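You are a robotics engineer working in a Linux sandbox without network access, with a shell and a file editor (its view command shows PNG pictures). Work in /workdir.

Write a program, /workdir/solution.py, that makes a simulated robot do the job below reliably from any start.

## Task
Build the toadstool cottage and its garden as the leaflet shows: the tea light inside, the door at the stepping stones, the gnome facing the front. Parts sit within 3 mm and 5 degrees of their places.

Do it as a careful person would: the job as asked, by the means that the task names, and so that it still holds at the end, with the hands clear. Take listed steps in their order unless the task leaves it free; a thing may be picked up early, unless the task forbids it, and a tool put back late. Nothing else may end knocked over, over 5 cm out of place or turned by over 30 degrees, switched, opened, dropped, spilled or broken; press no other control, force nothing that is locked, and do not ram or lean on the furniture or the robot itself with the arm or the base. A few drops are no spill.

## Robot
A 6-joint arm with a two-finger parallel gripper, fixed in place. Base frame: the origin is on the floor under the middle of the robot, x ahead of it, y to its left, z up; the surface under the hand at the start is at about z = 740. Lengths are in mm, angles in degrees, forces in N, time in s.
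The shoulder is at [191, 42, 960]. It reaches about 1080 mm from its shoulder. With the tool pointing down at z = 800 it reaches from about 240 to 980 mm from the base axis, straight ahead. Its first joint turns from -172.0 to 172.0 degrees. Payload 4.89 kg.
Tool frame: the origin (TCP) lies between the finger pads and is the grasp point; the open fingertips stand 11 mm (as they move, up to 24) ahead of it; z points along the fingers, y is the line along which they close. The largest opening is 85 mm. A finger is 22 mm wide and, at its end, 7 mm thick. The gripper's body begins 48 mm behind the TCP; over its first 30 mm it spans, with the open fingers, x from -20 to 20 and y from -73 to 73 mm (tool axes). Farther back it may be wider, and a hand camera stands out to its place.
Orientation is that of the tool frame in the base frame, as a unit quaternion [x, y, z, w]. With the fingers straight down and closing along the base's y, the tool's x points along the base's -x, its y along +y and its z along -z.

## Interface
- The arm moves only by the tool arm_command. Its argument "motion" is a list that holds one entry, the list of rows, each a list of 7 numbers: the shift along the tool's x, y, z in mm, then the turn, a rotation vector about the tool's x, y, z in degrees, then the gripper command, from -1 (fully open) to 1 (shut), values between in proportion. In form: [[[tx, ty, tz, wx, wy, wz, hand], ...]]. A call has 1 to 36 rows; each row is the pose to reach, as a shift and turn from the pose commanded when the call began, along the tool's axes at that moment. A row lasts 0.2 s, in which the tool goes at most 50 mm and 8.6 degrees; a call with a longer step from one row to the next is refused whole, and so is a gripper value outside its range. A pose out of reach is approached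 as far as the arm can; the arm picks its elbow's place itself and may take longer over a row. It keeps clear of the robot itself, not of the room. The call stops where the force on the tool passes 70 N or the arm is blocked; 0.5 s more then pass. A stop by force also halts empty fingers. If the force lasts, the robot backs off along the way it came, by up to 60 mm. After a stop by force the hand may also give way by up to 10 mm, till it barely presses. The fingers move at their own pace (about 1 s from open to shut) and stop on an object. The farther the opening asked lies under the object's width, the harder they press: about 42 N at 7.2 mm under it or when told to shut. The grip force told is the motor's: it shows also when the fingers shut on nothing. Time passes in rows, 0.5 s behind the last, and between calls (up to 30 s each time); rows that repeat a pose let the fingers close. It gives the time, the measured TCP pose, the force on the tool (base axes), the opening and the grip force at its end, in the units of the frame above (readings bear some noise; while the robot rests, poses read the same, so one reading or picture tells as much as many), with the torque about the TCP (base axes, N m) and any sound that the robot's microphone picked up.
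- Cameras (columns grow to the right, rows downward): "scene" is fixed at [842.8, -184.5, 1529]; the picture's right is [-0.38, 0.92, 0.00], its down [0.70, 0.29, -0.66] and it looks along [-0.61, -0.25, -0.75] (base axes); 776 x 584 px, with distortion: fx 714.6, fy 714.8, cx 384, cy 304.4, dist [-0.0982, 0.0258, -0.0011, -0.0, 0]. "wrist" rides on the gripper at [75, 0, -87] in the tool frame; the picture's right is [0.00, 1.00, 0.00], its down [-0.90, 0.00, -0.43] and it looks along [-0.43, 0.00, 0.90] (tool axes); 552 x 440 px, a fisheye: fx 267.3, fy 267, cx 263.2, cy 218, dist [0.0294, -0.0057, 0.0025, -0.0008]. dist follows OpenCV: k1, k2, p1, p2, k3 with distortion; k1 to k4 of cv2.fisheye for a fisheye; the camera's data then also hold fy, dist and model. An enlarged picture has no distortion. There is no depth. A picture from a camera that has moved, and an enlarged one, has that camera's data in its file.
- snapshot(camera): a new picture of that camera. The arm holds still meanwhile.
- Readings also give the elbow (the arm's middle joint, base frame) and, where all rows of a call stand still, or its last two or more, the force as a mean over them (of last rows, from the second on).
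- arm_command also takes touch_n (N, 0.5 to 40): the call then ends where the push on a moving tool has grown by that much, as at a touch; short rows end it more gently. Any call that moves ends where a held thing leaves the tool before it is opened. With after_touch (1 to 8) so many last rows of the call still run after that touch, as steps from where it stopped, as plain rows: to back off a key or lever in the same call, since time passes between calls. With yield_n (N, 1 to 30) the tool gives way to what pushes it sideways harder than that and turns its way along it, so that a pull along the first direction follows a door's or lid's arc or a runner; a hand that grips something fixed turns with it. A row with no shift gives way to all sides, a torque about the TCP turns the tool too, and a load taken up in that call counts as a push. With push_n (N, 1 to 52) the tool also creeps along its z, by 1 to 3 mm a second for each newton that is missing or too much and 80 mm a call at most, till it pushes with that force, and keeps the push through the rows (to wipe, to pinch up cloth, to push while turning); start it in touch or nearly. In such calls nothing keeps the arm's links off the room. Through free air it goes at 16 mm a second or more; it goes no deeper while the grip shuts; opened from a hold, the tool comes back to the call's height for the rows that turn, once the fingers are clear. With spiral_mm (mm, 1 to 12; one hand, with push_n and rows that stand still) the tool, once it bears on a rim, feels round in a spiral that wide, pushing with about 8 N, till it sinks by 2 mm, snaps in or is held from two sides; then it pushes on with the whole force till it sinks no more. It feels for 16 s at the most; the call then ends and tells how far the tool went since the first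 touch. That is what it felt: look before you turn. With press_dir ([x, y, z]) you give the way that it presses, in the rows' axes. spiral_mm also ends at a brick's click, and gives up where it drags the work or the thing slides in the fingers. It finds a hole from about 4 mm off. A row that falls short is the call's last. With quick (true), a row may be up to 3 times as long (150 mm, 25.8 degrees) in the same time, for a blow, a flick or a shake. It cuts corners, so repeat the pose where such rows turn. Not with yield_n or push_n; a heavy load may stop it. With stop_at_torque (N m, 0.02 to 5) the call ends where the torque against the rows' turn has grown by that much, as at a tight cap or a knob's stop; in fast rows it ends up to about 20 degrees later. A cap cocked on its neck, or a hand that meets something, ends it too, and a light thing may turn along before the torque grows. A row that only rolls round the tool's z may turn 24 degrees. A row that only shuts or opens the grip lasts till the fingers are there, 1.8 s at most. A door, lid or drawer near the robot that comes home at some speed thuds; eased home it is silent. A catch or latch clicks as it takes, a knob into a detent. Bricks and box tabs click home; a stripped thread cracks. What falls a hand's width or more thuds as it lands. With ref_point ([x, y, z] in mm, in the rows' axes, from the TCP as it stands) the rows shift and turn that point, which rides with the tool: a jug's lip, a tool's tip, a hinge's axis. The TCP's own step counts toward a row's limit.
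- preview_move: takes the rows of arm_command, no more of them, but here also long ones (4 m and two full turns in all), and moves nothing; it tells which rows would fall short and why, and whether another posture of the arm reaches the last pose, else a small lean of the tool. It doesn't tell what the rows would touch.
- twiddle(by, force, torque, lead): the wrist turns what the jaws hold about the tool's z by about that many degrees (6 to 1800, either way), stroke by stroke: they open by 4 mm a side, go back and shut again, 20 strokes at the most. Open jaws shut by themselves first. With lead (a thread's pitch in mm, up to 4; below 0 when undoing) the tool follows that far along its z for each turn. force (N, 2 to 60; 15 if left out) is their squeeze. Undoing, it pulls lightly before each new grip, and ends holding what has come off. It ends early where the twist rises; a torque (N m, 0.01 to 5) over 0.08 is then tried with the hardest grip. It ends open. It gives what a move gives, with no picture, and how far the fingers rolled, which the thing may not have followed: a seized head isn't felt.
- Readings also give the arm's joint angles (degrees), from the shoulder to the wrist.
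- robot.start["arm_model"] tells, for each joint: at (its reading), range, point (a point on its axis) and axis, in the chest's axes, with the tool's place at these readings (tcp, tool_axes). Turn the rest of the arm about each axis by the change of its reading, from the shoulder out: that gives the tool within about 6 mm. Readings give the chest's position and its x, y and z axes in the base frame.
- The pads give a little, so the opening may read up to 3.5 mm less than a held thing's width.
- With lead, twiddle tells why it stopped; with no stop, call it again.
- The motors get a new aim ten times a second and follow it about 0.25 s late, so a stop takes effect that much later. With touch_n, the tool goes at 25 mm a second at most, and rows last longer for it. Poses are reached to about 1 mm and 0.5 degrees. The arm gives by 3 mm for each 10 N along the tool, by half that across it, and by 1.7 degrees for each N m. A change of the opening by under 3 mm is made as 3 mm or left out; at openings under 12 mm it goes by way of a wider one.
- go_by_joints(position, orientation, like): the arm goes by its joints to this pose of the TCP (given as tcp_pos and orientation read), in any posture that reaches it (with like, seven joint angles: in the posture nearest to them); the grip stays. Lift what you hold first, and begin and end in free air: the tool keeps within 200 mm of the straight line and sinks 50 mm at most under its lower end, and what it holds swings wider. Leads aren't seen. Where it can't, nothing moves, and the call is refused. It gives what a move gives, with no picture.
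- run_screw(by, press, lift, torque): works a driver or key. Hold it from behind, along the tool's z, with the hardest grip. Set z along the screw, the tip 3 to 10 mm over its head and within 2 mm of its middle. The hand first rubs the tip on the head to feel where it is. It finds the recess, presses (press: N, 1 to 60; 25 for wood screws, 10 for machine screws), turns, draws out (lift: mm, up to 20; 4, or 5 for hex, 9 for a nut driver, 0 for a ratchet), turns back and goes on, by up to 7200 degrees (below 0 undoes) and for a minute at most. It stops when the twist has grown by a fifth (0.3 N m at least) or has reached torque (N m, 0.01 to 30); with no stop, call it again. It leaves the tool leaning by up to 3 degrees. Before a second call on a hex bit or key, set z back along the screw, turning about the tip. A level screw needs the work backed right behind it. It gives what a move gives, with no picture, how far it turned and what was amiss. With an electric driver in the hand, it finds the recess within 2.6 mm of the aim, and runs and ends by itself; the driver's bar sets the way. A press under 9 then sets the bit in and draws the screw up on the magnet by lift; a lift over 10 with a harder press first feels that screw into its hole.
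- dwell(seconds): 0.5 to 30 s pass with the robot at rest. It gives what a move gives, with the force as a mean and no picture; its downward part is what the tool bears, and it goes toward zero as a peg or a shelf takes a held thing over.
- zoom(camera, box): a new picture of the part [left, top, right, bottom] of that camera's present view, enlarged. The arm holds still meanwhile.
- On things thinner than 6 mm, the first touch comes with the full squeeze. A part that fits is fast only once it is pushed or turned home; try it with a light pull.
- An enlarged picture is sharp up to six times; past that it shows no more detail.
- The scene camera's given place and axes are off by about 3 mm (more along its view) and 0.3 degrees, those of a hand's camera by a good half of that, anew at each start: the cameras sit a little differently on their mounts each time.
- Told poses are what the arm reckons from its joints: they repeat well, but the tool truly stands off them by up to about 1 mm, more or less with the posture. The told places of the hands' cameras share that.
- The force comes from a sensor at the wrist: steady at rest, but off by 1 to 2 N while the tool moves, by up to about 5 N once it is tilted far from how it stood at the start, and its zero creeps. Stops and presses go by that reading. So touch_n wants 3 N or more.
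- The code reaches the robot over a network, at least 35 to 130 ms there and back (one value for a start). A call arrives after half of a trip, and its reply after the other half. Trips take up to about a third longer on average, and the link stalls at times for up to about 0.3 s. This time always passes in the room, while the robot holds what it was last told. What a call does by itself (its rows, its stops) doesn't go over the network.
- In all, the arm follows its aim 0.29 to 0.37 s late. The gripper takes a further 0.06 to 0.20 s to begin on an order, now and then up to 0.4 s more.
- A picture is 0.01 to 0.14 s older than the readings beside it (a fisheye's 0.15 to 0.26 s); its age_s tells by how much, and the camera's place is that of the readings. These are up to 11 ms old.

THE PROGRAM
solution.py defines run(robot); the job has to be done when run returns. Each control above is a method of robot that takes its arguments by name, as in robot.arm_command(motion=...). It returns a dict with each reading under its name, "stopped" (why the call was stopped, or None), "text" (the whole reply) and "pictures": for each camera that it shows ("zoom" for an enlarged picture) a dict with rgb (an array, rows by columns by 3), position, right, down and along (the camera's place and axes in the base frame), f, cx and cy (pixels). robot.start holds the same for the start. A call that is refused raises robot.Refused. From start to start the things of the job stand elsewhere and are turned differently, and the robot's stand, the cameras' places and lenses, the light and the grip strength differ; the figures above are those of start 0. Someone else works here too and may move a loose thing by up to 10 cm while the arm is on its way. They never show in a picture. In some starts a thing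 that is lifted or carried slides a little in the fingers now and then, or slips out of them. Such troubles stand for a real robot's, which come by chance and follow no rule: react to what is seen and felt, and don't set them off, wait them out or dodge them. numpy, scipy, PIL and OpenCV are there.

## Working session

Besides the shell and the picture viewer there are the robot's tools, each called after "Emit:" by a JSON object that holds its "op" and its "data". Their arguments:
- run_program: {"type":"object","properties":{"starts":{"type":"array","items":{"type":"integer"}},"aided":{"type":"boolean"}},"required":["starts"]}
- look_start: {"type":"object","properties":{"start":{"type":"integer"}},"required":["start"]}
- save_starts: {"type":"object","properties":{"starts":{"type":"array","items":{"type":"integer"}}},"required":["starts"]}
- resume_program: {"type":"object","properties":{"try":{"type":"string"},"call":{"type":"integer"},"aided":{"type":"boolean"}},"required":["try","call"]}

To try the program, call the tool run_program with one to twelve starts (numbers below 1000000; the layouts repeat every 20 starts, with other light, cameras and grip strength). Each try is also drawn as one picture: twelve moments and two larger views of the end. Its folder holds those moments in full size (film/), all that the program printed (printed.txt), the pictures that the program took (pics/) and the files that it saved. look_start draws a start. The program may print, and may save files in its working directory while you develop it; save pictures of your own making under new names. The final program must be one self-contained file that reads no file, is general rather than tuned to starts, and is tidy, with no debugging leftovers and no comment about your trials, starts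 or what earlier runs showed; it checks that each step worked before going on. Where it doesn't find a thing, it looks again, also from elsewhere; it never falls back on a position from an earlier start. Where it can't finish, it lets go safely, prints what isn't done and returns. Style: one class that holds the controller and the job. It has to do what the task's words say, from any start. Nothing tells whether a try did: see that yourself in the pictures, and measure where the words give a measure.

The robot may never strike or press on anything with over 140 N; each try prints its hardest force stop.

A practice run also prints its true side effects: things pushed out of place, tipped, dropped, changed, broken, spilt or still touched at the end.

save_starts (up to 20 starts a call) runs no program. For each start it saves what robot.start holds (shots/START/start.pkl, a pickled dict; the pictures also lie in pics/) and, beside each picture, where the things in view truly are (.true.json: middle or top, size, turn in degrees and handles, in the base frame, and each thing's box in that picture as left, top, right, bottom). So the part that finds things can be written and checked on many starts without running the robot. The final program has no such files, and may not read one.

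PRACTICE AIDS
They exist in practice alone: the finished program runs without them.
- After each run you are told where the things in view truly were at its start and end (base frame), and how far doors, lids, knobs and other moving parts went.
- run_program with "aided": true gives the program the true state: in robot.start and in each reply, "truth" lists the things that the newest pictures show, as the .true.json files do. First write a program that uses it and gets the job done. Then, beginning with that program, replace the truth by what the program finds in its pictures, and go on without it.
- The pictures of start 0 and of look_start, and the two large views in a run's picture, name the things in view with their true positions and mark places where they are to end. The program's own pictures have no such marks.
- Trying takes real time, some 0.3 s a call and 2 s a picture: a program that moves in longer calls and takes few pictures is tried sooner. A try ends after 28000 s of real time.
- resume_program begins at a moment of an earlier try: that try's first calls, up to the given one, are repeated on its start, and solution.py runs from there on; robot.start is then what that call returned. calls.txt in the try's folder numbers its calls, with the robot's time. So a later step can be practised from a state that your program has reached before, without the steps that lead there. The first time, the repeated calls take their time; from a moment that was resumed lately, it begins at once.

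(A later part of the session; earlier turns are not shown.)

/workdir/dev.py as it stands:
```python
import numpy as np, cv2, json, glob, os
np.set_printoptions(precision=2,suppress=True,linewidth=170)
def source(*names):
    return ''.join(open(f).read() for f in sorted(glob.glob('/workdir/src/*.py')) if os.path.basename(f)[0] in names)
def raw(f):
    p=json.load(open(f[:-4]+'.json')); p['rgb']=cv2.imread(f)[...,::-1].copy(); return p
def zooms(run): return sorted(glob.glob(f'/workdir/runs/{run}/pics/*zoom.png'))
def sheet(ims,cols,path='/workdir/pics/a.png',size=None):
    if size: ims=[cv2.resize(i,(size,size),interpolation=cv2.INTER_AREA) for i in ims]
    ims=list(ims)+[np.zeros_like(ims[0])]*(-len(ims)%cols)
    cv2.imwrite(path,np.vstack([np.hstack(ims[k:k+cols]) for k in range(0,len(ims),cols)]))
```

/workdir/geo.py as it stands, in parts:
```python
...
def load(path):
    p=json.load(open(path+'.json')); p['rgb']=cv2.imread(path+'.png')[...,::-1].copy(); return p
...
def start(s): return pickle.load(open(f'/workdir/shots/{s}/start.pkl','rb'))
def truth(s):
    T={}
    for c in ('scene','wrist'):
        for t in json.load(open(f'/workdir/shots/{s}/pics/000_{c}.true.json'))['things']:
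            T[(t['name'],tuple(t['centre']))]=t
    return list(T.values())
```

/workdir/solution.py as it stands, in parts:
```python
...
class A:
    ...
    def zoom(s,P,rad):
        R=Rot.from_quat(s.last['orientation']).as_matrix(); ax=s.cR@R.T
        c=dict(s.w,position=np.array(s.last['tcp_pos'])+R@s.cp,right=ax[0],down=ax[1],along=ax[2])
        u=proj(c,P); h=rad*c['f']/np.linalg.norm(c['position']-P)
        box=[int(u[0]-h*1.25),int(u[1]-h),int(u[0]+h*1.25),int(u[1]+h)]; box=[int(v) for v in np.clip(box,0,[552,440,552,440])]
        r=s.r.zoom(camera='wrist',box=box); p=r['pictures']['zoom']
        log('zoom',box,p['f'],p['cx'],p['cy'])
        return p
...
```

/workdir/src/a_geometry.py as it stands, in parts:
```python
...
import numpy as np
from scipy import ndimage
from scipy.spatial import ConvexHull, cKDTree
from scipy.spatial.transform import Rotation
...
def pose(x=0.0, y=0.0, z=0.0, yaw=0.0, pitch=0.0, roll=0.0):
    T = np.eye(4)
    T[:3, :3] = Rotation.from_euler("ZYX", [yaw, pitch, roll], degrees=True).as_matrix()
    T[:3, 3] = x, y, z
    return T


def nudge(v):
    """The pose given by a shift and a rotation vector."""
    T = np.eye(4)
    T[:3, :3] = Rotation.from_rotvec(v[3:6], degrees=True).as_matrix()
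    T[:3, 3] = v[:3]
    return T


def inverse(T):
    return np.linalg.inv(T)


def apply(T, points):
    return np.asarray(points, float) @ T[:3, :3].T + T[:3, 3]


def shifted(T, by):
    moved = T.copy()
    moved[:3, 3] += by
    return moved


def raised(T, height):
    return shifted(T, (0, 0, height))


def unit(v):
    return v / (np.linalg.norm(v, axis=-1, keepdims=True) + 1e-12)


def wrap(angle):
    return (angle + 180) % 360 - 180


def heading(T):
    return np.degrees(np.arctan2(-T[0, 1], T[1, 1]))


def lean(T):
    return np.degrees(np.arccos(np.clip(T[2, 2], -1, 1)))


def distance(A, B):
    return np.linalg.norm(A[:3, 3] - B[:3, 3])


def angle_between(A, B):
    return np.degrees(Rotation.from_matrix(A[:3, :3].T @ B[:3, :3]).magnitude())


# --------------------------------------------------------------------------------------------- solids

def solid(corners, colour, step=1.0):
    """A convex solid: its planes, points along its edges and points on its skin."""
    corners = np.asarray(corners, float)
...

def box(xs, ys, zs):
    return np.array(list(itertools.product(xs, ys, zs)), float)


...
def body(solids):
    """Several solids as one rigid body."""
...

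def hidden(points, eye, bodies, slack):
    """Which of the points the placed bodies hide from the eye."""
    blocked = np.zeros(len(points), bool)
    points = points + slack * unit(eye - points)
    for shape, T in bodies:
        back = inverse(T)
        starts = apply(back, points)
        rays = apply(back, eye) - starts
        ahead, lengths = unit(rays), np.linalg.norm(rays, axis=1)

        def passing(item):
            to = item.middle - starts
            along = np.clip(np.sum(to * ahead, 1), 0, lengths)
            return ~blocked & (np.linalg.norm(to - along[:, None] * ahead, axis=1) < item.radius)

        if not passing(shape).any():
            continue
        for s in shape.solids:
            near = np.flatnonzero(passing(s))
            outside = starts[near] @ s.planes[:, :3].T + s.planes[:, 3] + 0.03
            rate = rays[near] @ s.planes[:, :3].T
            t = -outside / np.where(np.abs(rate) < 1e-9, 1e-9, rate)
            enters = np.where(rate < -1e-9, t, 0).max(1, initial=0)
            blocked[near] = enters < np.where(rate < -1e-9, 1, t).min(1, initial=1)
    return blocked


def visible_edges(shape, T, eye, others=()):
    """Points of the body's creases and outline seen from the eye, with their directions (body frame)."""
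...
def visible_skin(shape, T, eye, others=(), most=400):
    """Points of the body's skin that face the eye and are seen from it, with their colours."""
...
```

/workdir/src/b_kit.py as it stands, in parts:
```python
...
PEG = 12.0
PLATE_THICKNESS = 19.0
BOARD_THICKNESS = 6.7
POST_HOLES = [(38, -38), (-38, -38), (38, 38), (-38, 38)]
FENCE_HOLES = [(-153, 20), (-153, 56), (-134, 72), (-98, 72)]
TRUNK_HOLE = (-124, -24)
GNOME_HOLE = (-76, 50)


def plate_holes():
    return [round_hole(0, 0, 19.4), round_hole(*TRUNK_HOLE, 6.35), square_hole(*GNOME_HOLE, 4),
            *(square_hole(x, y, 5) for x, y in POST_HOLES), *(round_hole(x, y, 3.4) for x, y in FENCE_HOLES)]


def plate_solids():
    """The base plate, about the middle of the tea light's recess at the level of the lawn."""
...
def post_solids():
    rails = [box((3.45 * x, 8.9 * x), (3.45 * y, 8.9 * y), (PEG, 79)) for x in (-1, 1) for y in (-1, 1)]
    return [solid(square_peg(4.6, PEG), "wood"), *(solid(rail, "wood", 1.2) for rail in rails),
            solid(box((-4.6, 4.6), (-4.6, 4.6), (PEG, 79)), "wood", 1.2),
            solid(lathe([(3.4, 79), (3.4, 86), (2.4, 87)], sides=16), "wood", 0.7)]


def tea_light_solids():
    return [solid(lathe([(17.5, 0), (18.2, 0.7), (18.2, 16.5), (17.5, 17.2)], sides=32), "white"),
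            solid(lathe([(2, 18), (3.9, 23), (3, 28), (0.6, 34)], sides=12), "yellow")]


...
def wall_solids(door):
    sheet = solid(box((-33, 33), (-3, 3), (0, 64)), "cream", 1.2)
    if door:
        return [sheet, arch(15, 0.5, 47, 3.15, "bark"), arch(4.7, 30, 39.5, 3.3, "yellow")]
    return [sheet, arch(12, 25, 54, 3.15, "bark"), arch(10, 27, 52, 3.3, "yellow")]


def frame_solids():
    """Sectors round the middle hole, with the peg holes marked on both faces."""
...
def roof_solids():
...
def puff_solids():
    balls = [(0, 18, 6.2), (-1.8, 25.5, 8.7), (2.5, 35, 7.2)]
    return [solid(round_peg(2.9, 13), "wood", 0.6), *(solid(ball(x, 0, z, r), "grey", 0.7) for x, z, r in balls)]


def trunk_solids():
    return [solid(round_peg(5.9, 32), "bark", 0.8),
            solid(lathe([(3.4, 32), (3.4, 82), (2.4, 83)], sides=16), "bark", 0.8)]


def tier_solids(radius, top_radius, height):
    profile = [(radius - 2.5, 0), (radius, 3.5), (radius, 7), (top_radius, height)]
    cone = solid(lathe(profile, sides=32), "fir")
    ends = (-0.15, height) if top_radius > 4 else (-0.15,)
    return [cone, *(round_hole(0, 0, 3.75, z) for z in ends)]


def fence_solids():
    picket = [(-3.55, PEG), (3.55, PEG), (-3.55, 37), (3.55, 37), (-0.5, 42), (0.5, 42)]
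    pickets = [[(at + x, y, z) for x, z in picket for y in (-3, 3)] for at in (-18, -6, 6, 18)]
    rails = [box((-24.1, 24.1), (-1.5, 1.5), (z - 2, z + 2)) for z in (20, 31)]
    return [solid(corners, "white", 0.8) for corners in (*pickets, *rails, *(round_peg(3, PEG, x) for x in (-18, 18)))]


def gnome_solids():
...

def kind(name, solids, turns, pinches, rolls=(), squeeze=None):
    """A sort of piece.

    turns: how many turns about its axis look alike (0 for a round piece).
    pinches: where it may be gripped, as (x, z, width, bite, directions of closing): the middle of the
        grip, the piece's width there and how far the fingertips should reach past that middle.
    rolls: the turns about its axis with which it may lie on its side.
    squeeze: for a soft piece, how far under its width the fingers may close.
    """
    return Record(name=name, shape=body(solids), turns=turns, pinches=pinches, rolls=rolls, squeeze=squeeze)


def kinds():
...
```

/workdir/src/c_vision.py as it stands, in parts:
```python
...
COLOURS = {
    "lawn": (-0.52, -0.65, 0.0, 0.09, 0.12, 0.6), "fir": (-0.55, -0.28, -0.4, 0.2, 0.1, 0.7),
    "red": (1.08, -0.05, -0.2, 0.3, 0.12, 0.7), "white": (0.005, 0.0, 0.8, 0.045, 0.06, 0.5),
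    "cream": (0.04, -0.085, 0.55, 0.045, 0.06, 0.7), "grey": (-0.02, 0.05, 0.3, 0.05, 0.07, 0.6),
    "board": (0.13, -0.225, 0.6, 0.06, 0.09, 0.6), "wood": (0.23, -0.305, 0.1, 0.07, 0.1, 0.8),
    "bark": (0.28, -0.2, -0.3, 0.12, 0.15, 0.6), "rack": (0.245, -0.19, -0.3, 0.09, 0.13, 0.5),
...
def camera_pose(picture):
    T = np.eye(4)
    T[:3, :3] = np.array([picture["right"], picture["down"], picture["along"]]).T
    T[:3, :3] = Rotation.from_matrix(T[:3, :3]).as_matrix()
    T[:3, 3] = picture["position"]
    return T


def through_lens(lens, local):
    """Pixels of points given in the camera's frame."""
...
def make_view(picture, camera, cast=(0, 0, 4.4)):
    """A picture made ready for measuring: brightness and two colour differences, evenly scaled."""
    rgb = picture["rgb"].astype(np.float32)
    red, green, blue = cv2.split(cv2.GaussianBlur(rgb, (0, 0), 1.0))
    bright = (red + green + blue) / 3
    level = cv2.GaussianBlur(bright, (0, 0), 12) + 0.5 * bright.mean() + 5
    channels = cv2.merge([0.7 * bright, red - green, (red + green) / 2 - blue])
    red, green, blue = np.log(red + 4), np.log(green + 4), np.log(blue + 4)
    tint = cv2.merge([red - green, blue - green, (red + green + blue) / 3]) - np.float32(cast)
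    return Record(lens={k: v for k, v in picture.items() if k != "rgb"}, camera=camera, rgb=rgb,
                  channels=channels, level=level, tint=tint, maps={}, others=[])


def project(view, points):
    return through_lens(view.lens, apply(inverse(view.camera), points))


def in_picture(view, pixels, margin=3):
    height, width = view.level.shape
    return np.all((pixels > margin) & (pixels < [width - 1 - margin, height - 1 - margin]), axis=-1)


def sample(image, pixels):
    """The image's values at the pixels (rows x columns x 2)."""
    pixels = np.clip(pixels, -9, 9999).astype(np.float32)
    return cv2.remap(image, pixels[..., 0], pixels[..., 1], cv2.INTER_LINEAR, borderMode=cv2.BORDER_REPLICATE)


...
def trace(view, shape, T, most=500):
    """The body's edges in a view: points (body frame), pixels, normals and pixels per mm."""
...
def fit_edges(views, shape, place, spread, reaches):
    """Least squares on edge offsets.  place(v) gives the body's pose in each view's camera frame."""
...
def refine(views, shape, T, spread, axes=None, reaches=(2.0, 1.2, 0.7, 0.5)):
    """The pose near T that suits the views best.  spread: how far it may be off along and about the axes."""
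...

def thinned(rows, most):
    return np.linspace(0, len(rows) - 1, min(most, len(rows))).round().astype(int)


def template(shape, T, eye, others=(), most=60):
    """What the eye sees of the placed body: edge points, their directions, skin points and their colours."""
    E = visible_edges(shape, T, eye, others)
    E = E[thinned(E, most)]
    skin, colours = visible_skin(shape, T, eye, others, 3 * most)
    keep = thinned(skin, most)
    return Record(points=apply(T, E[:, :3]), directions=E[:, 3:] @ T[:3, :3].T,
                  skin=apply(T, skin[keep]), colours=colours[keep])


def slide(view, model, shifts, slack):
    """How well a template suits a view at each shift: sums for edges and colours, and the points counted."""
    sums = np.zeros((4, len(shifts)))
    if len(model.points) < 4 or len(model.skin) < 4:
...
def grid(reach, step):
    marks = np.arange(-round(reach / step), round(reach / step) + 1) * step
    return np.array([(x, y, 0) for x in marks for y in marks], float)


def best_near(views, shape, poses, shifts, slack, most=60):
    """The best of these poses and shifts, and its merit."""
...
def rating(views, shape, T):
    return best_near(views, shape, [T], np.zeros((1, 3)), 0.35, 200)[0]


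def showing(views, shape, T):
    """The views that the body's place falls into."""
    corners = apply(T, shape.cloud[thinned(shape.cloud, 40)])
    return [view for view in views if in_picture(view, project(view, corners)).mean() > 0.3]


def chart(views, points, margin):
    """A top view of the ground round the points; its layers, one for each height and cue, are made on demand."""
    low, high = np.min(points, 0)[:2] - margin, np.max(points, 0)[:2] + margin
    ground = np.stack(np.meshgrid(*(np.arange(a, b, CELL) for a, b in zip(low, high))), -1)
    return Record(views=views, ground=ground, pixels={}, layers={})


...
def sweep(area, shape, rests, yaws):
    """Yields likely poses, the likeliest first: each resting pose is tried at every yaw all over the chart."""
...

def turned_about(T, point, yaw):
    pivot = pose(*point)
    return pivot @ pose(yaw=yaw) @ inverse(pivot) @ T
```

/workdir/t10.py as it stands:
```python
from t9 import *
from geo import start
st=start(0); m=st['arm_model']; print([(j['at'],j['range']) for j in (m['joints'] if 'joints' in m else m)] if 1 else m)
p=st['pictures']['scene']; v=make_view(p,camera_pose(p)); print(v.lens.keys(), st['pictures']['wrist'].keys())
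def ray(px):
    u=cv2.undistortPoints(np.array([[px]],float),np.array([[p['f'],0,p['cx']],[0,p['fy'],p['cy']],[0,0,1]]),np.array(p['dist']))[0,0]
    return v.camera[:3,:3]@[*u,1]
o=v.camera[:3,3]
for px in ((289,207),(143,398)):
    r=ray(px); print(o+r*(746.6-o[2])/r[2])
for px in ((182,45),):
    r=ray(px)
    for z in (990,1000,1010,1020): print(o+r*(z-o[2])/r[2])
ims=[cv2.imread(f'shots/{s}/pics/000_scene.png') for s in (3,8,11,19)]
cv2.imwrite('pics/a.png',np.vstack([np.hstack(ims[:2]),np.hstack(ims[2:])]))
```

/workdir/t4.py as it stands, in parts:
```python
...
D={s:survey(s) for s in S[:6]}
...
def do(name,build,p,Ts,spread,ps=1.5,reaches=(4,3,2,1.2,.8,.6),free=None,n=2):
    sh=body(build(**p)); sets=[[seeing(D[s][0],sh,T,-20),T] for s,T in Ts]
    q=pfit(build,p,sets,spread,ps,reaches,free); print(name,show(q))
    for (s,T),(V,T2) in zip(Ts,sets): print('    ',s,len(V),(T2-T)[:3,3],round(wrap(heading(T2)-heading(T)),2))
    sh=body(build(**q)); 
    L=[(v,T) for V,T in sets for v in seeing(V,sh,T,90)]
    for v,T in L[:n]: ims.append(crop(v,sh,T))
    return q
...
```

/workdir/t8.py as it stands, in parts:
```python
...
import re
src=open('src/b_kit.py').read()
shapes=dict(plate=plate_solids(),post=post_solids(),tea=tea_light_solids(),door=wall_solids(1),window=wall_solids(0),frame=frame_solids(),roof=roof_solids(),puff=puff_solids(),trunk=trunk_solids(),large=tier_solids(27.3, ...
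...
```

Emit:
{"op": "run_program", "data": {"starts": [0]}}

```text
start 0: the program ran to its end; ended at 40 s after 390 calls; force stops 0; side effects: none; picture: runs/011_start0/film.png
truly, at the start (base frame, mm): grooved corner post middle [539.0, -424.0, 794.0], turned -180.0 degrees; grooved corner post middle [489.0, -424.0, 794.0], turned -180.0 degrees; grooved corner post middle [439.0, -424.0, 794.0], turned -180.0 degrees; grooved corner post middle [389.0, -425.0, 794.0], turned -180.0 degrees; battery tea light middle [331.0, -431.0, 764.0], turned 171.0 degrees; cream window wall middle [495.0, -550.0, 782.0], turned -180.0 degrees; cream window wall middle [495.0, -588.0, 782.0], turned -180.0 degrees; cream window wall middle [495.0, -626.0, 782.0], turned -180.0 degrees; brown door wall middle [495.0, -512.0, 782.0], turned -180.0 degrees; square ceiling frame middle [44.0, -391.0, 761.0], turned -180.0 degrees; red toadstool roof middle [52.0, -566.0, 784.0], turned -180.0 degrees; grey smoke puff middle [500.0, -391.0, 767.0], turned -116.0 degrees; fir trunk middle [539.0, -346.0, 791.0], turned -180.0 degrees; large fir tier middle [239.0, -413.0, 758.0], turned -180.0 degrees; middle fir tier middle [157.0, -413.0, 757.0], turned -180.0 degrees; top fir tier middle [157.0, -324.0, 761.0], turned 8.0 degrees
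truly, at the end (base frame, mm): grooved corner post middle [539.0, -424.0, 794.0], turned -180.0 degrees; grooved corner post middle [489.0, -424.0, 794.0], turned -180.0 degrees; grooved corner post middle [439.0, -424.0, 794.0], turned -180.0 degrees; grooved corner post middle [389.0, -425.0, 794.0], turned -180.0 degrees; battery tea light middle [331.0, -431.0, 764.0], turned 171.0 degrees; cream window wall middle [495.0, -550.0, 782.0], turned -180.0 degrees; cream window wall middle [495.0, -588.0, 782.0], turned -180.0 degrees; cream window wall middle [495.0, -626.0, 782.0], turned -180.0 degrees; brown door wall middle [495.0, -512.0, 782.0], turned -180.0 degrees; square ceiling frame middle [44.0, -391.0, 761.0], turned -180.0 degrees; red toadstool roof middle [52.0, -566.0, 784.0], turned -180.0 degrees; grey smoke puff middle [500.0, -391.0, 767.0], turned -116.0 degrees; fir trunk middle [539.0, -346.0, 791.0], turned -180.0 degrees; large fir tier middle [239.0, -413.0, 758.0], turned -180.0 degrees; middle fir tier middle [157.0, -413.0, 757.0], turned -180.0 degrees; top fir tier middle [157.0, -324.0, 761.0], turned 8.0 degrees
```

```bash
cd /workdir && cut -c1-330 runs/011_start0/log.txt; sed -i 's/^st=start(0).*/st=start(0); print(st["arm_model"])/' t10.py; python t10.py
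```

```text
go [ 314. -450.  950.] err [ 0.2  0.1 -0.4] [0.11 0.   0.  ] None 1.6 [-75.6, 7.6, 0.0, 111.3, 118.9, 90.0, -75.6] [0.1, 0.3, 0.2] 85.2 []
z 775 yaw 0
would fall short: row 2, 3 (row 2: the arm would meet the robot's body; short by 120.0 mm and 0.0 degrees; no clear posture reaches the last pose from here)
would fall short: row 3 (row 3: the arm would meet the robot's body; short by 146.0 mm and 0.0 degrees; no clear posture reaches the last pose from here)
every row is in reach
-240 XXXXX..
-280 XXXX...
-320 XXXX...
-360 XXXX...
-400 XXX....
-440 XXX....
z 775 yaw -90
-240 XXXXX..
-280 XXXX...
-320 XXXX...
-360 XXXX...
-400 XXX....
-440 XXX....
z 775 yaw -180
-240 XXXXX..
-280 XXXX...
-320 XXXX...
-360 XXXX...
-400 XXX....
-440 XXX....
z 860 yaw 0
-240 XXXX...
-280 XXXX...
-320 XXXX...
-360 XXXX...
-400 XXX....
-440 XX.....
z 860 yaw -90
-240 XXXX...
-280 XXXX...
-320 XXXX...
-360 XXXX...
-400 XXX....
-440 XX.....
z 860 yaw -180
-240 XXXX...
-280 XXXX...
-320 XXXX...
-360 XXXX...
-400 XXX....
-440 XX.....
z 950 yaw 0
-240 XXXX...
-280 XXXX...
-320 XXXX...
-360 XXXX...
-400 XXXX...
-440 XXX....
z 950 yaw -90
-240 XXXX...
-280 XXXX...
-320 XXXX...
-360 XXXX...
-400 XXXX...
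-440 XXX....
z 950 yaw -180
-240 XXXX...
-280 XXXX...
-320 XXXX...
-360 XXXX...
-400 XXXX...
-440 XXX....
go [ 316. -450.  950.] err [ 0.3  0.1 -0.3] [0. 0. 0.] None 28.9 [-75.3, 7.7, 0.0, 111.2, 118.9, 90.0, -75.3] [0.2, -0.4, 0.2] 85.2 []
go [ 316.  -450.6  950. ] err [ 0.3  0.6 -0.3] [0. 0. 0.] None 29.9 [-75.3, 7.7, 0.0, 111.2, 118.9, 90.0, -75.3] [-0.2, -0.1, 0.4] 85.2 []
go [ 316.3 -450.6  950. ] err [ 0.   0.6 -0.3] [0. 0. 0.] None 30.8 [-75.3, 7.7, 0.0, 111.2, 118.9, 90.0, -75.3] [-0.1, 0.2, 0.4] 85.2 []
go [ 316.3 -450.3  950. ] err [ 0.   0.3 -0.3] [0. 0. 0.] None 31.8 [-75.3, 7.7, 0.0, 111.2, 118.9, 90.0, -75.3] [0.3, -0.1, 0.3] 85.2 []
go [ 316. -450.  950.] err [ 0.3  0.  -0.3] [0. 0. 0.] None 32.8 [-75.3, 7.7, 0.0, 111.2, 118.9, 90.0, -75.3] [0.0, -0.1, 0.3] 85.2 []
go [ 400. -550.  900.] err [ 0.6  0.6 -0.7] [0.11 0.11 0.  ] None 34.3 [-70.1, 27.1, 0.0, 92.9, 119.9, 90.1, -70.1] [0.4, -0.3, -0.2] 85.2 []
go [ 399.4 -550.6  900.7] err [ 0.1  0.2 -0.3] [0. 0. 0.] None 35.3 [-70.3, 27.0, 0.0, 93.0, 120.0, 90.0, -70.3] [0.7, -0.4, -1.1] 85.2 []
[399.5, -550.4, 900.4] [0.0, 1.0, 0.0, 0.0]
go [ 399.9 -550.2  900.3] err [-0.3 -0.2  0.2] [0. 0. 0.] None 36.2 [-70.3, 27.0, 0.0, 93.0, 120.0, 90.0, -70.3] [0.4, -0.3, -0.9] 85.2 []
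[399.6, -550.4, 900.5] [0.0, 1.0, 0.0, 0.0]
go [ 400.3 -549.8  899.8] err [ 0.2 -0.1 -0.3] [0. 0. 0.] None 37.2 [-70.2, 27.1, 0.0, 93.0, 120.1, 90.0, -70.2] [0.5, -0.3, -0.6] 85.2 []
[400.5, -549.9, 899.5] [0.0, 1.0, 0.0, 0.0]
go [ 399.8 -549.9  900.3] err [-0.3 -0.2  0.1] [0. 0. 0.] None 38.2 [-70.3, 27.0, 0.0, 93.0, 120.0, 90.0, -70.3] [0.2, -0.4, -0.3] 85.2 []
[399.5, -550.1, 900.4] [0.0, 1.0, 0.0, 0.0]
go [ 399.8 -549.9  900.3] err [-0.1  0.  -0.2] [0. 0. 0.] None 39.8 [-70.2, 27.1, 0.0, 93.0, 120.1, 90.0, -70.2] [0.5, -0.2, -0.5] 85.2 []
[399.7, -549.9, 900.1] time_s: 39.8
tcp_pos: [399.7, -549.9, 900.1]
orientation: [0.0, 1.0, 0.0, 0.0]
ft_force: [0.5, -0.2, -0.5]
mean force: [0.18, -0.32, -0.38]
wrist_torque: [0.07, 0.09, 0.0]
width: 85.2
gripper_force: 0.0
joint angles: [-70.2, 27.1, 0.0, 93.0, 120.1, 90.0, -70.2]
elbow: [132.1, -180.1, 1337.9]
joints allow a turn about the tool's z of: [240.0, -100.0]
chest position: [-0.1, 0.1, 960.0]
chest axes: [[1.0, 0.0, 0.0], [0.0, 1.0, 0.0], [0.0, 0.0, 1.0]]
{'at': [-72.25, -5.98, 0.0, 118.93, 112.96, 90.0, -72.25], 'range': [[-170.0, 170.0], [-95.0, 112.0], [0.0, 0.0], [2.0, 164.0], [-66.0, 273.0], [-170.0, 170.0], [-175.0, 175.0]], 'point': [[60.0, 0.0, 0.0], [191.4, 42.1, 0.0], [191.4, 42.1, 0.0], [53.2, 44.3, 422.7], [163.2, -299.5, 269.9], [284.2, -260.8, 269.9], [314.7, -356.0, 169.9]], 'axis': [[0.0, 0.0, 1.0], [0.9524, 0.3048, 0.0], [0.0, 0.0, 0.0], [0.9524, 0.3048, 0.0], [-0.9524, -0.3048, 0.0], [-0.3048, 0.9524, -0.0002], [0.0001, -0.0002, -1.0]], 'slides': [False, False, False, False, False, False, False], 'tcp': [314.7, -356.1, 27.9], 'tool_axes': [[-1.0, 0.0, -0.0001], [0.0, 1.0, -0.0002], [0.0001, -0.0002, -1.0]]}
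dict_keys(['position', 'right', 'down', 'along', 'f', 'cx', 'cy', 'fy', 'dist', 'model', 'age_s']) dict_keys(['position', 'right', 'down', 'along', 'f', 'cx', 'cy', 'fy', 'dist', 'model', 'age_s', 'rgb'])
[  69.84 -673.    746.6 ]
[ 481.92 -677.32  746.6 ]
[  39.71 -845.6   990.  ]
[  54.61 -833.33 1000.  ]
[  69.51 -821.07 1010.  ]
[  84.4 -808.8 1020. ]
```

View /workdir/pics/a.png

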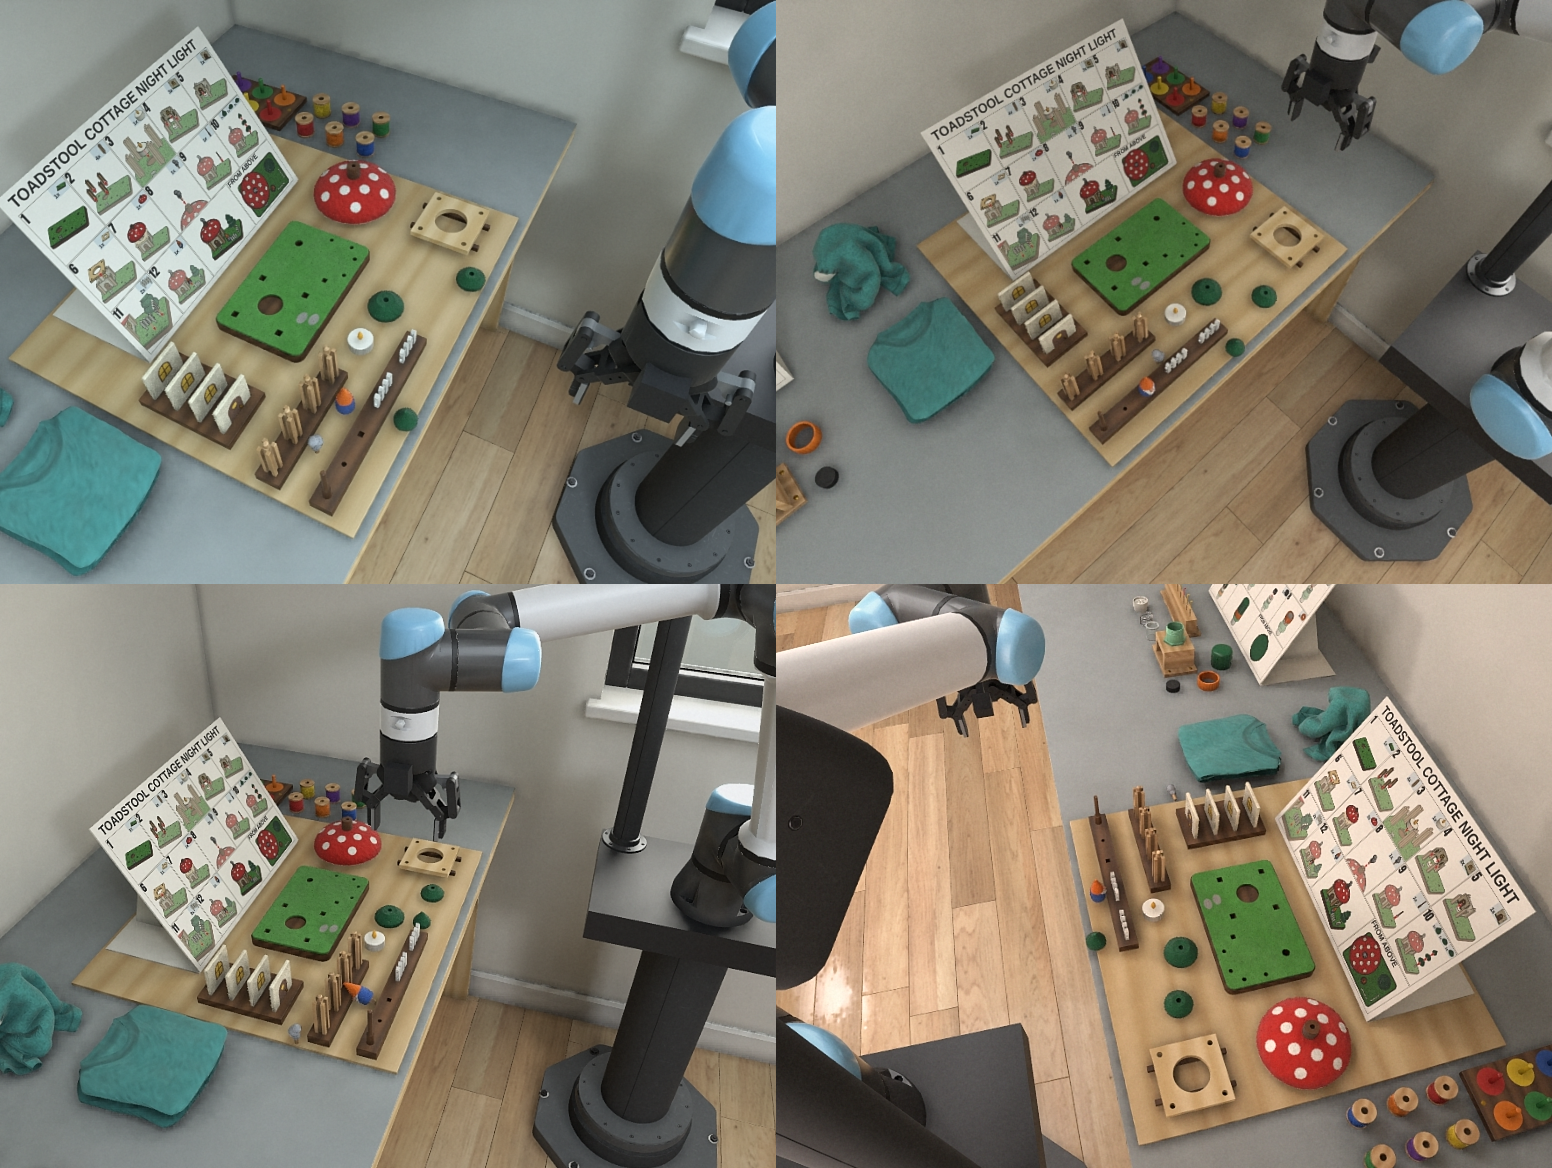

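```bash
cd /workdir
cat > t11.py <<'EOF'
from t4 import *
import t4
from geo import start
t4.seeing=lambda V,sh,T,m=30:[v for v in V[:8] if len(trace(v,sh,T).points)>15]
def kit(s,x,y,z,yaw=0): return s,pose(D[s][1][0,3]+x,D[s][1][1,3]+y,z,yaw)
for s in (0,3,8):
    p=start(s)['pictures']['scene']; cam=camera_pose(p); o=cam[:3,3]
    for px in {0:[(521,228),(388,570),(0,415)],3:[(517,216),(354,538),(10,358)],8:[(1347-776,247),(1113-776,465),(917-776,246)]}[s]:
        u=cv2.undistortPoints(np.array([[px]],float),np.array([[p['f'],0,p['cx']],[0,p['fy'],p['cy']],[0,0,1]]),np.array(p['dist']))[0,0]
        r=cam[:3,:3]@[*u,1]; print(s,o+r*(746.6-o[2])/r[2]-D[s][1][:3,3])
def board(x0,x1,y1): return [solid(box((x0,x1),(-260,y1),(-6.7,0)),'board',5)]
do('board',board,dict(x0=-345,x1=248,y1=272),[kit(s,0,0,746.6) for s in D],[0]*6,5,(10,8,6,4,2,1))
def rails(d,w,l): return [solid(box((x-w,x+w),(-l,l),(0,9)),'rack',1) for x in (-d,d)]
do('rails',rails,dict(d=24,w=4,l=58),[kit(s,-277.7,173.9,746.6) for s in D],[0]*6,2,(3,2,1))
EOF
python t11.py
```

```text
0 [-350.15  259.78  -19.  ]
0 [246.54 270.91 -19.  ]
0 [ 257.42 -276.15  -19.  ]
3 [-350.43  262.39  -19.  ]
3 [249.23 272.92 -19.  ]
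3 [ 253.56 -302.83  -19.  ]
8 [-350.2   268.87  -19.  ]
8 [247.59 273.56 -19.  ]
8 [ 252.05 -302.19  -19.  ]
board {'x0': -352.17, 'x1': 247.34, 'y1': 269.55}
     0 6 [0. 0. 0.] 0.0
     2 6 [0. 0. 0.] 0.0
     3 6 [0. 0. 0.] 0.0
     5 6 [0. 0. 0.] 0.0
     8 6 [0. 0. 0.] 0.0
     10 6 [0. 0. 0.] 0.0
rails {'d': 24.83, 'w': 3.74, 'l': 59.81}
     0 4 [0. 0. 0.] 0.0
     2 4 [0. 0. 0.] 0.0
     3 4 [0. 0. 0.] 0.0
     5 4 [0. 0. 0.] 0.0
     8 4 [0. 0. 0.] 0.0
     10 4 [0. 0. 0.] 0.0
```

```bash
cd /workdir && python - <<'EOF'
s=open('src/a_geometry.py').read()
s=s.replace('''def box(xs, ys, zs):''','''def placed(s, T):
    """The solid, moved to that pose."""
    turned = lambda columns: (columns.reshape(-1, 3) @ T[:3, :3].T).reshape(columns.shape)
    return Record(planes=s.planes @ inverse(T), colour=s.colour, middle=apply(T, s.middle), radius=s.radius,
                  edges=np.c_[apply(T, s.edges[:, :3]), turned(s.edges[:, 3:12]), s.edges[:, 12]],
                  skin=np.c_[apply(T, s.skin[:, :3]), turned(s.skin[:, 3:])])


def box(xs, ys, zs):''')
s=s.replace('''def hidden(points''','''def thinned(rows, most):
    """Indices of evenly spread rows."""
    return np.linspace(0, len(rows) - 1, min(most, len(rows))).round().astype(int)


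def share_inside(points, bodies):
    """The share of the points that lie well inside any of the placed bodies."""
    inside = np.zeros(len(points), bool)
    for shape, T in bodies:
        local = apply(inverse(T), points)
        for s in shape.solids:
            if np.linalg.norm(local - s.middle, axis=1).min() < s.radius:
                inside |= (local @ s.planes[:, :3].T + s.planes[:, 3]).max(1) < 0.5
    return inside.mean()


def hidden(points''')
s=s.replace('''def angle_between(A, B):
    return np.degrees(Rotation.from_matrix(A[:3, :3].T @ B[:3, :3]).magnitude())
''','''def angle_between(A, B):
    return np.degrees(Rotation.from_matrix(A[:3, :3].T @ B[:3, :3]).magnitude())


def turned_about(T, point, yaw):
    pivot = pose(*point)
    return pivot @ pose(yaw=yaw) @ inverse(pivot) @ T
''')
s=s.replace('from scipy import ndimage\n','').replace('ConvexHull, cKDTree','ConvexHull')
open('src/a_geometry.py','w').write(s)

s=open('src/c_vision.py').read()
s=s[:s.index('def turned_about')].rstrip()+'\n'
a=s.index('def thinned'); b=s.index('def template'); s=s[:a]+s[b:]
open('src/c_vision.py','w').write(s)

s=open('src/b_kit.py').read()
s=s[:s.index('def kind(name')]
s=s.replace('''GNOME_HOLE = (-76, 50)
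''','''GNOME_HOLE = (-76, 50)
POST_HEIGHT = 67.0
RECESS_DEPTH = 12.0
''')
s+='''def lying_poses(shape, rolls):
    """The ways in which the body comes to rest on a flat surface, other than upright."""
    centre = shape.skin[:, :3].mean(0)
    rests = []
    for roll in rolls:
        poses = [pose(pitch=pitch) @ pose(yaw=roll) for pitch in range(50, 184, 2)]
        heights = np.array([apply(T, centre)[2] - apply(T, shape.cloud)[:, 2].min() for T in poses])
        for k in range(1, len(poses) - 1):
            if heights[k] == heights[max(0, k - 8):k + 9].min() and (k < 60 or roll == rolls[0]):
                rests.append(shifted(poses[k], (0, 0, heights[k]) - apply(poses[k], centre)))
    return rests


def pinch(at, width, bite, direction=0, play=90, cost=0.0):
    """A place to grip a piece.

    at: the middle of the grip; width: the piece's width there; bite: how far the fingertips should reach
    past the middle; direction: the closing line's turn from y, which may vary by the play.
    """
    return Record(at=at, width=width, bite=bite, direction=direction, play=play, cost=cost)


def kind(name, solids, turns, pinches, rolls=(0,), squeeze=None):
    """A sort of piece.

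    turns: how many turns about its axis look alike (0 for a round piece); rolls: the turns about that
    axis with which it may lie; squeeze: for a soft piece, how far under its width the fingers may close.
    """
    shape = body(solids)
    return Record(name=name, shape=shape, turns=turns, pinches=pinches, squeeze=squeeze,
                  lying=lying_poses(shape, rolls))


def make_kinds():
    """All sorts of pieces, the ones that are easiest to tell coming first."""
    wall = [pinch((0, 0, 56), 6, 8, play=0), pinch((0, 0, 46), 66, 6, 90, 0, cost=8)]
    fence = [pinch((0, 0, 30), 6, 8, play=0), pinch((0, 0, 31), 48.2, 4, 90, 0, cost=8)]
    frame = [pinch(apply(pose(yaw=a), (0, 38.4, 5)), 23, 8, a, 0) for a in range(0, 360, 90)]
    return {k.name: k for k in (
        kind("roof", roof_solids(), 6, [pinch((0, 0, 65), 22, 8)], ()),
        kind("ceiling frame", frame_solids(), 4, frame, ()),
        kind("door wall", wall_solids(True), 2, wall, (90,)),
        kind("window wall", wall_solids(False), 2, wall, (90,)),
        kind("post", post_solids(), 4, [pinch((0, 0, 70), 18, 8, a, 0) for a in (0, 90)]),
        kind("tea light", tea_light_solids(), 0, [pinch((0, 0, 15), 36.4, 2.5)]),
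        kind("large fir tier", tier_solids(27.3, 11, 22), 0, [pinch((0, 0, 5.5), 54, 3.5)]),
        kind("middle fir tier", tier_solids(22.3, 9, 20), 0, [pinch((0, 0, 5.5), 44, 3.5)]),
        kind("top fir tier", tier_solids(16.2, 2, 28), 0, [pinch((0, 0, 5.5), 32, 3.5)]),
        kind("fence", fence_solids(), 2, fence, (90,)),
        kind("gnome", gnome_solids(), 1, [pinch((0, 0, 23), 24, 7, 90)], range(0, 360, 45), squeeze=4),
        kind("fir trunk", trunk_solids(), 0, [pinch((0, 0, 72), 6.8, 10)]),
        kind("smoke puff", puff_solids(), 1, [pinch((-1.8, 0, 25.5), 17, 5)], range(0, 360, 90)))}


def make_racks(kinds):
    """The racks that the pieces come in.  A slot is a kind's name and the pose in which that kind stands."""
    def rack(turns, bars, slots, spare=()):
        solids = [solid(bar, "rack", 2) for bar in bars]
        loaded = solids + [placed(s, T) for name, T in slots for s in kinds[name].shape.solids]
        return Record(bare=body(solids), shape=body(loaded), turns=turns, slots=[*slots, *spare])

    def row(*items):
        return [(name, pose(x, y, 3)) for name, x, y in items]

    return [rack(2, [box((-93, 93), (-17.8, 17.8), (0, 15))], row(*(("post", x, 0) for x in (-75, -25, 25, 75)))),
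            rack(1, [box((-143, 143), (-16, 16), (0, 15))],
                 row(("fence", -111, 0), ("fence", -33, 0), ("fir trunk", 125, 0)),
                 row(("gnome", 33.3, 0), ("smoke puff", 80, 0))),
            rack(1, [box((-45, 45), (-75, 75), (0, 13))],
                 row(("door wall", 0, 57), *(("window wall", 0, y) for y in (19, -19, -57)))),
            rack(2, [box((x - 3.8, x + 3.8), (-60, 60), (0, 9)) for x in (-25, 25)], [("ceiling frame", pose(z=9))])]


def make_board():
    return Record(shape=body([solid(box((-300, 300), (-285, 285), (-BOARD_THICKNESS, 0)), "board", 4)]), turns=2)


def make_leaflet():
    return Record(shape=body([solid(apply(pose(roll=29), box((-207, 207), (-2, 0), (0, 302))), "white", 3)]), turns=1)


def make_steps():
    """The leaflet's steps: the kind, its place on the plate, how far it slides in, and the steps that bear it."""
    steps = []

    def add(name, place, depth, hosts=()):
        steps.append(Record(name=name, place=place, depth=depth, hosts=hosts, piece=None))
        return steps[-1]

    posts = [add("post", pose(x, y, -PEG), PEG) for x, y in POST_HOLES]
    add("tea light", pose(z=-RECESS_DEPTH), RECESS_DEPTH)
    for name, a, b, yaw in (("window wall", 0, 1, 180), ("window wall", 0, 2, -90), ("window wall", 1, 3, 90),
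                            ("door wall", 2, 3, 0)):
        add(name, pose(*np.add(POST_HOLES[a], POST_HOLES[b]) / 2, 0, yaw), POST_HEIGHT, (posts[a], posts[b]))
    frame = add("ceiling frame", pose(z=POST_HEIGHT), 8, posts)
    roof = add("roof", pose(z=POST_HEIGHT + 4), 6, (frame,))
    add("smoke puff", pose(z=POST_HEIGHT + 78 - PEG), PEG, (roof,))
    trunk = add("fir trunk", pose(*TRUNK_HOLE, -PEG), PEG)
    for name, height in (("large fir tier", 20), ("middle fir tier", 42), ("top fir tier", 62)):
        add(name, pose(*TRUNK_HOLE, height), 71 - height, (trunk,))
    for first, yaw in ((0, 90), (2, 0)):
        add("fence", pose(*np.mean(FENCE_HOLES[first:first + 2], 0), -PEG, yaw), PEG)
    add("gnome", pose(*GNOME_HOLE, -PEG), PEG)
    return steps
'''
open('src/b_kit.py','w').write(s)
EOF
cat > src/d_hand.py <<'EOF'


# ------------------------------------------------------------------------------------------- the hand
# The hand's frame is the tool's, turned so that z points from the fingertips to the wrist.  The fingers
# close along y and the camera sits on the -x side.

TOOL = np.diag([-1.0, 1.0, -1.0, 1.0])
OPEN = 85.0
TABLE_HEIGHT = 740.0
ARM_OFFSET = 191.0


def finger_reach(opening):
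    """How far the fingertips stand ahead of the TCP."""
    return np.interp(opening, (0, 20, 40, 60, 85), (24.1, 23.9, 22.3, 19.0, 10.8))


def hand_boxes(opening):
    """Boxes round the hand, as ranges along x, y and z; the camera's comes first."""
    tip, half = -finger_reach(opening), opening / 2
    boxes = [((-98, -30), (-22, 22), (80, 118)), ((35, 57), (-17, 17), (82, 122)),
             ((-35, 35), (-35, 35), (90, 280)), ((-20, 20), (-73, 73), (48, 95))]
    links = [(7, 7, tip, tip + 4), (11, 7, tip + 3, tip + 38), (7.5, 14, tip + 6, tip + 42),
             (14, 25, tip + 40, 48), (14, 46 - half / 3, 33, 48)]
    for side, (x, thickness, low, high) in itertools.product((-1, 1), links):
        boxes.append(((-x, x), sorted((side * half, side * (half + thickness))), (low, high)))
    return np.array(boxes, float)


def lowest(boxes, T):
    return (boxes * T[2, :3, None]).min(2).sum(1).min() + T[2, 3]


def gap(cloud, boxes, poses):
    """The least distance (25 at most) between the points and the boxes at any of the poses."""
    least = 25.0
    low, high = boxes[:, :, 0].astype(np.float32), boxes[:, :, 1].astype(np.float32)
    for T in poses:
        local = apply(inverse(T), cloud[cloud[:, 2] > lowest(boxes, T) - least]).astype(np.float32)
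        local = local[np.all((local > low.min(0) - least) & (local < high.max(0) + least), axis=1), None]
        outside = np.maximum(np.maximum(low - local, local - high), 0)
        least = np.sqrt(np.square(outside).sum(-1).min(initial=least ** 2))
    return least


def neutral_yaw(position):
    """The hand's yaw at which the last joint is in the middle of its range."""
    x, y = position[:2]
    return np.degrees(np.arctan2(y, x) - np.arcsin(ARM_OFFSET / max(np.hypot(x, y), 1.5 * ARM_OFFSET)))


def wrist_turn(T):
    return wrap(heading(T) - neutral_yaw(T[:3, 3]))


def between(A, B, pace, turn=8.0):
    """Poses from A (left out) to B, at most pace mm apart, turning the way that the wrist's range allows."""
    ends = []
    for T in (A, B):
        yaw, pitch, roll = Rotation.from_matrix(T[:3, :3]).as_euler("ZYX", degrees=True)
        neutral = neutral_yaw(T[:3, 3])
        ends.append(np.r_[T[:3, 3], neutral + wrap(yaw - neutral), pitch, roll])
    change = ends[1] - ends[0]
    swing = np.linalg.norm(change[3:5]) + abs(change[5])
    count = int(max(1, np.ceil(np.linalg.norm(change[:3]) / pace), np.ceil(swing / turn)))
    return [pose(*(ends[0] + change * k / count)) for k in range(1, count + 1)]


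def through(poses, pace, turn=8.0):
    return [T for A, B in zip(poses, poses[1:]) for T in between(A, B, pace, turn)]


def alike(kind, T):
    """The poses in which the piece looks as it does at T."""
    count = kind.turns or 24
    return [T @ pose(yaw=360 * k / count) for k in range(count)]


def deviation(kind, A, B):
    """By how many mm and degrees two poses of a piece differ."""
    shift = np.linalg.norm(apply(A, kind.shape.middle) - apply(B, kind.shape.middle))
    turn = min(angle_between(T, B) for T in alike(kind, A)) if kind.turns else lean(inverse(A) @ B)
    return shift, turn


def grips(kind):
    """All ways to hold a piece, the best first.  Each has the hand's pose in the piece's frame."""
    found = []
    for p in kind.pinches:
        for off, side in itertools.product(range(-p.play, max(p.play, 1), 15), (0, 180)):
            for pitch, less, room in itertools.product(range(-60, 61, 15), (0, 3, 6), (14, 7)):
                cost = p.cost + abs(pitch) / 15 + less / 2 + (room < 10) + (off / 35) ** 2 * (kind.turns == 1)
                hand = pose(*p.at, p.direction + side + off, pitch) @ pose(z=finger_reach(p.width) - p.bite + less)
                found.append(Record(cost=cost, hand=hand, width=p.width, opening=min(OPEN, p.width + room)))
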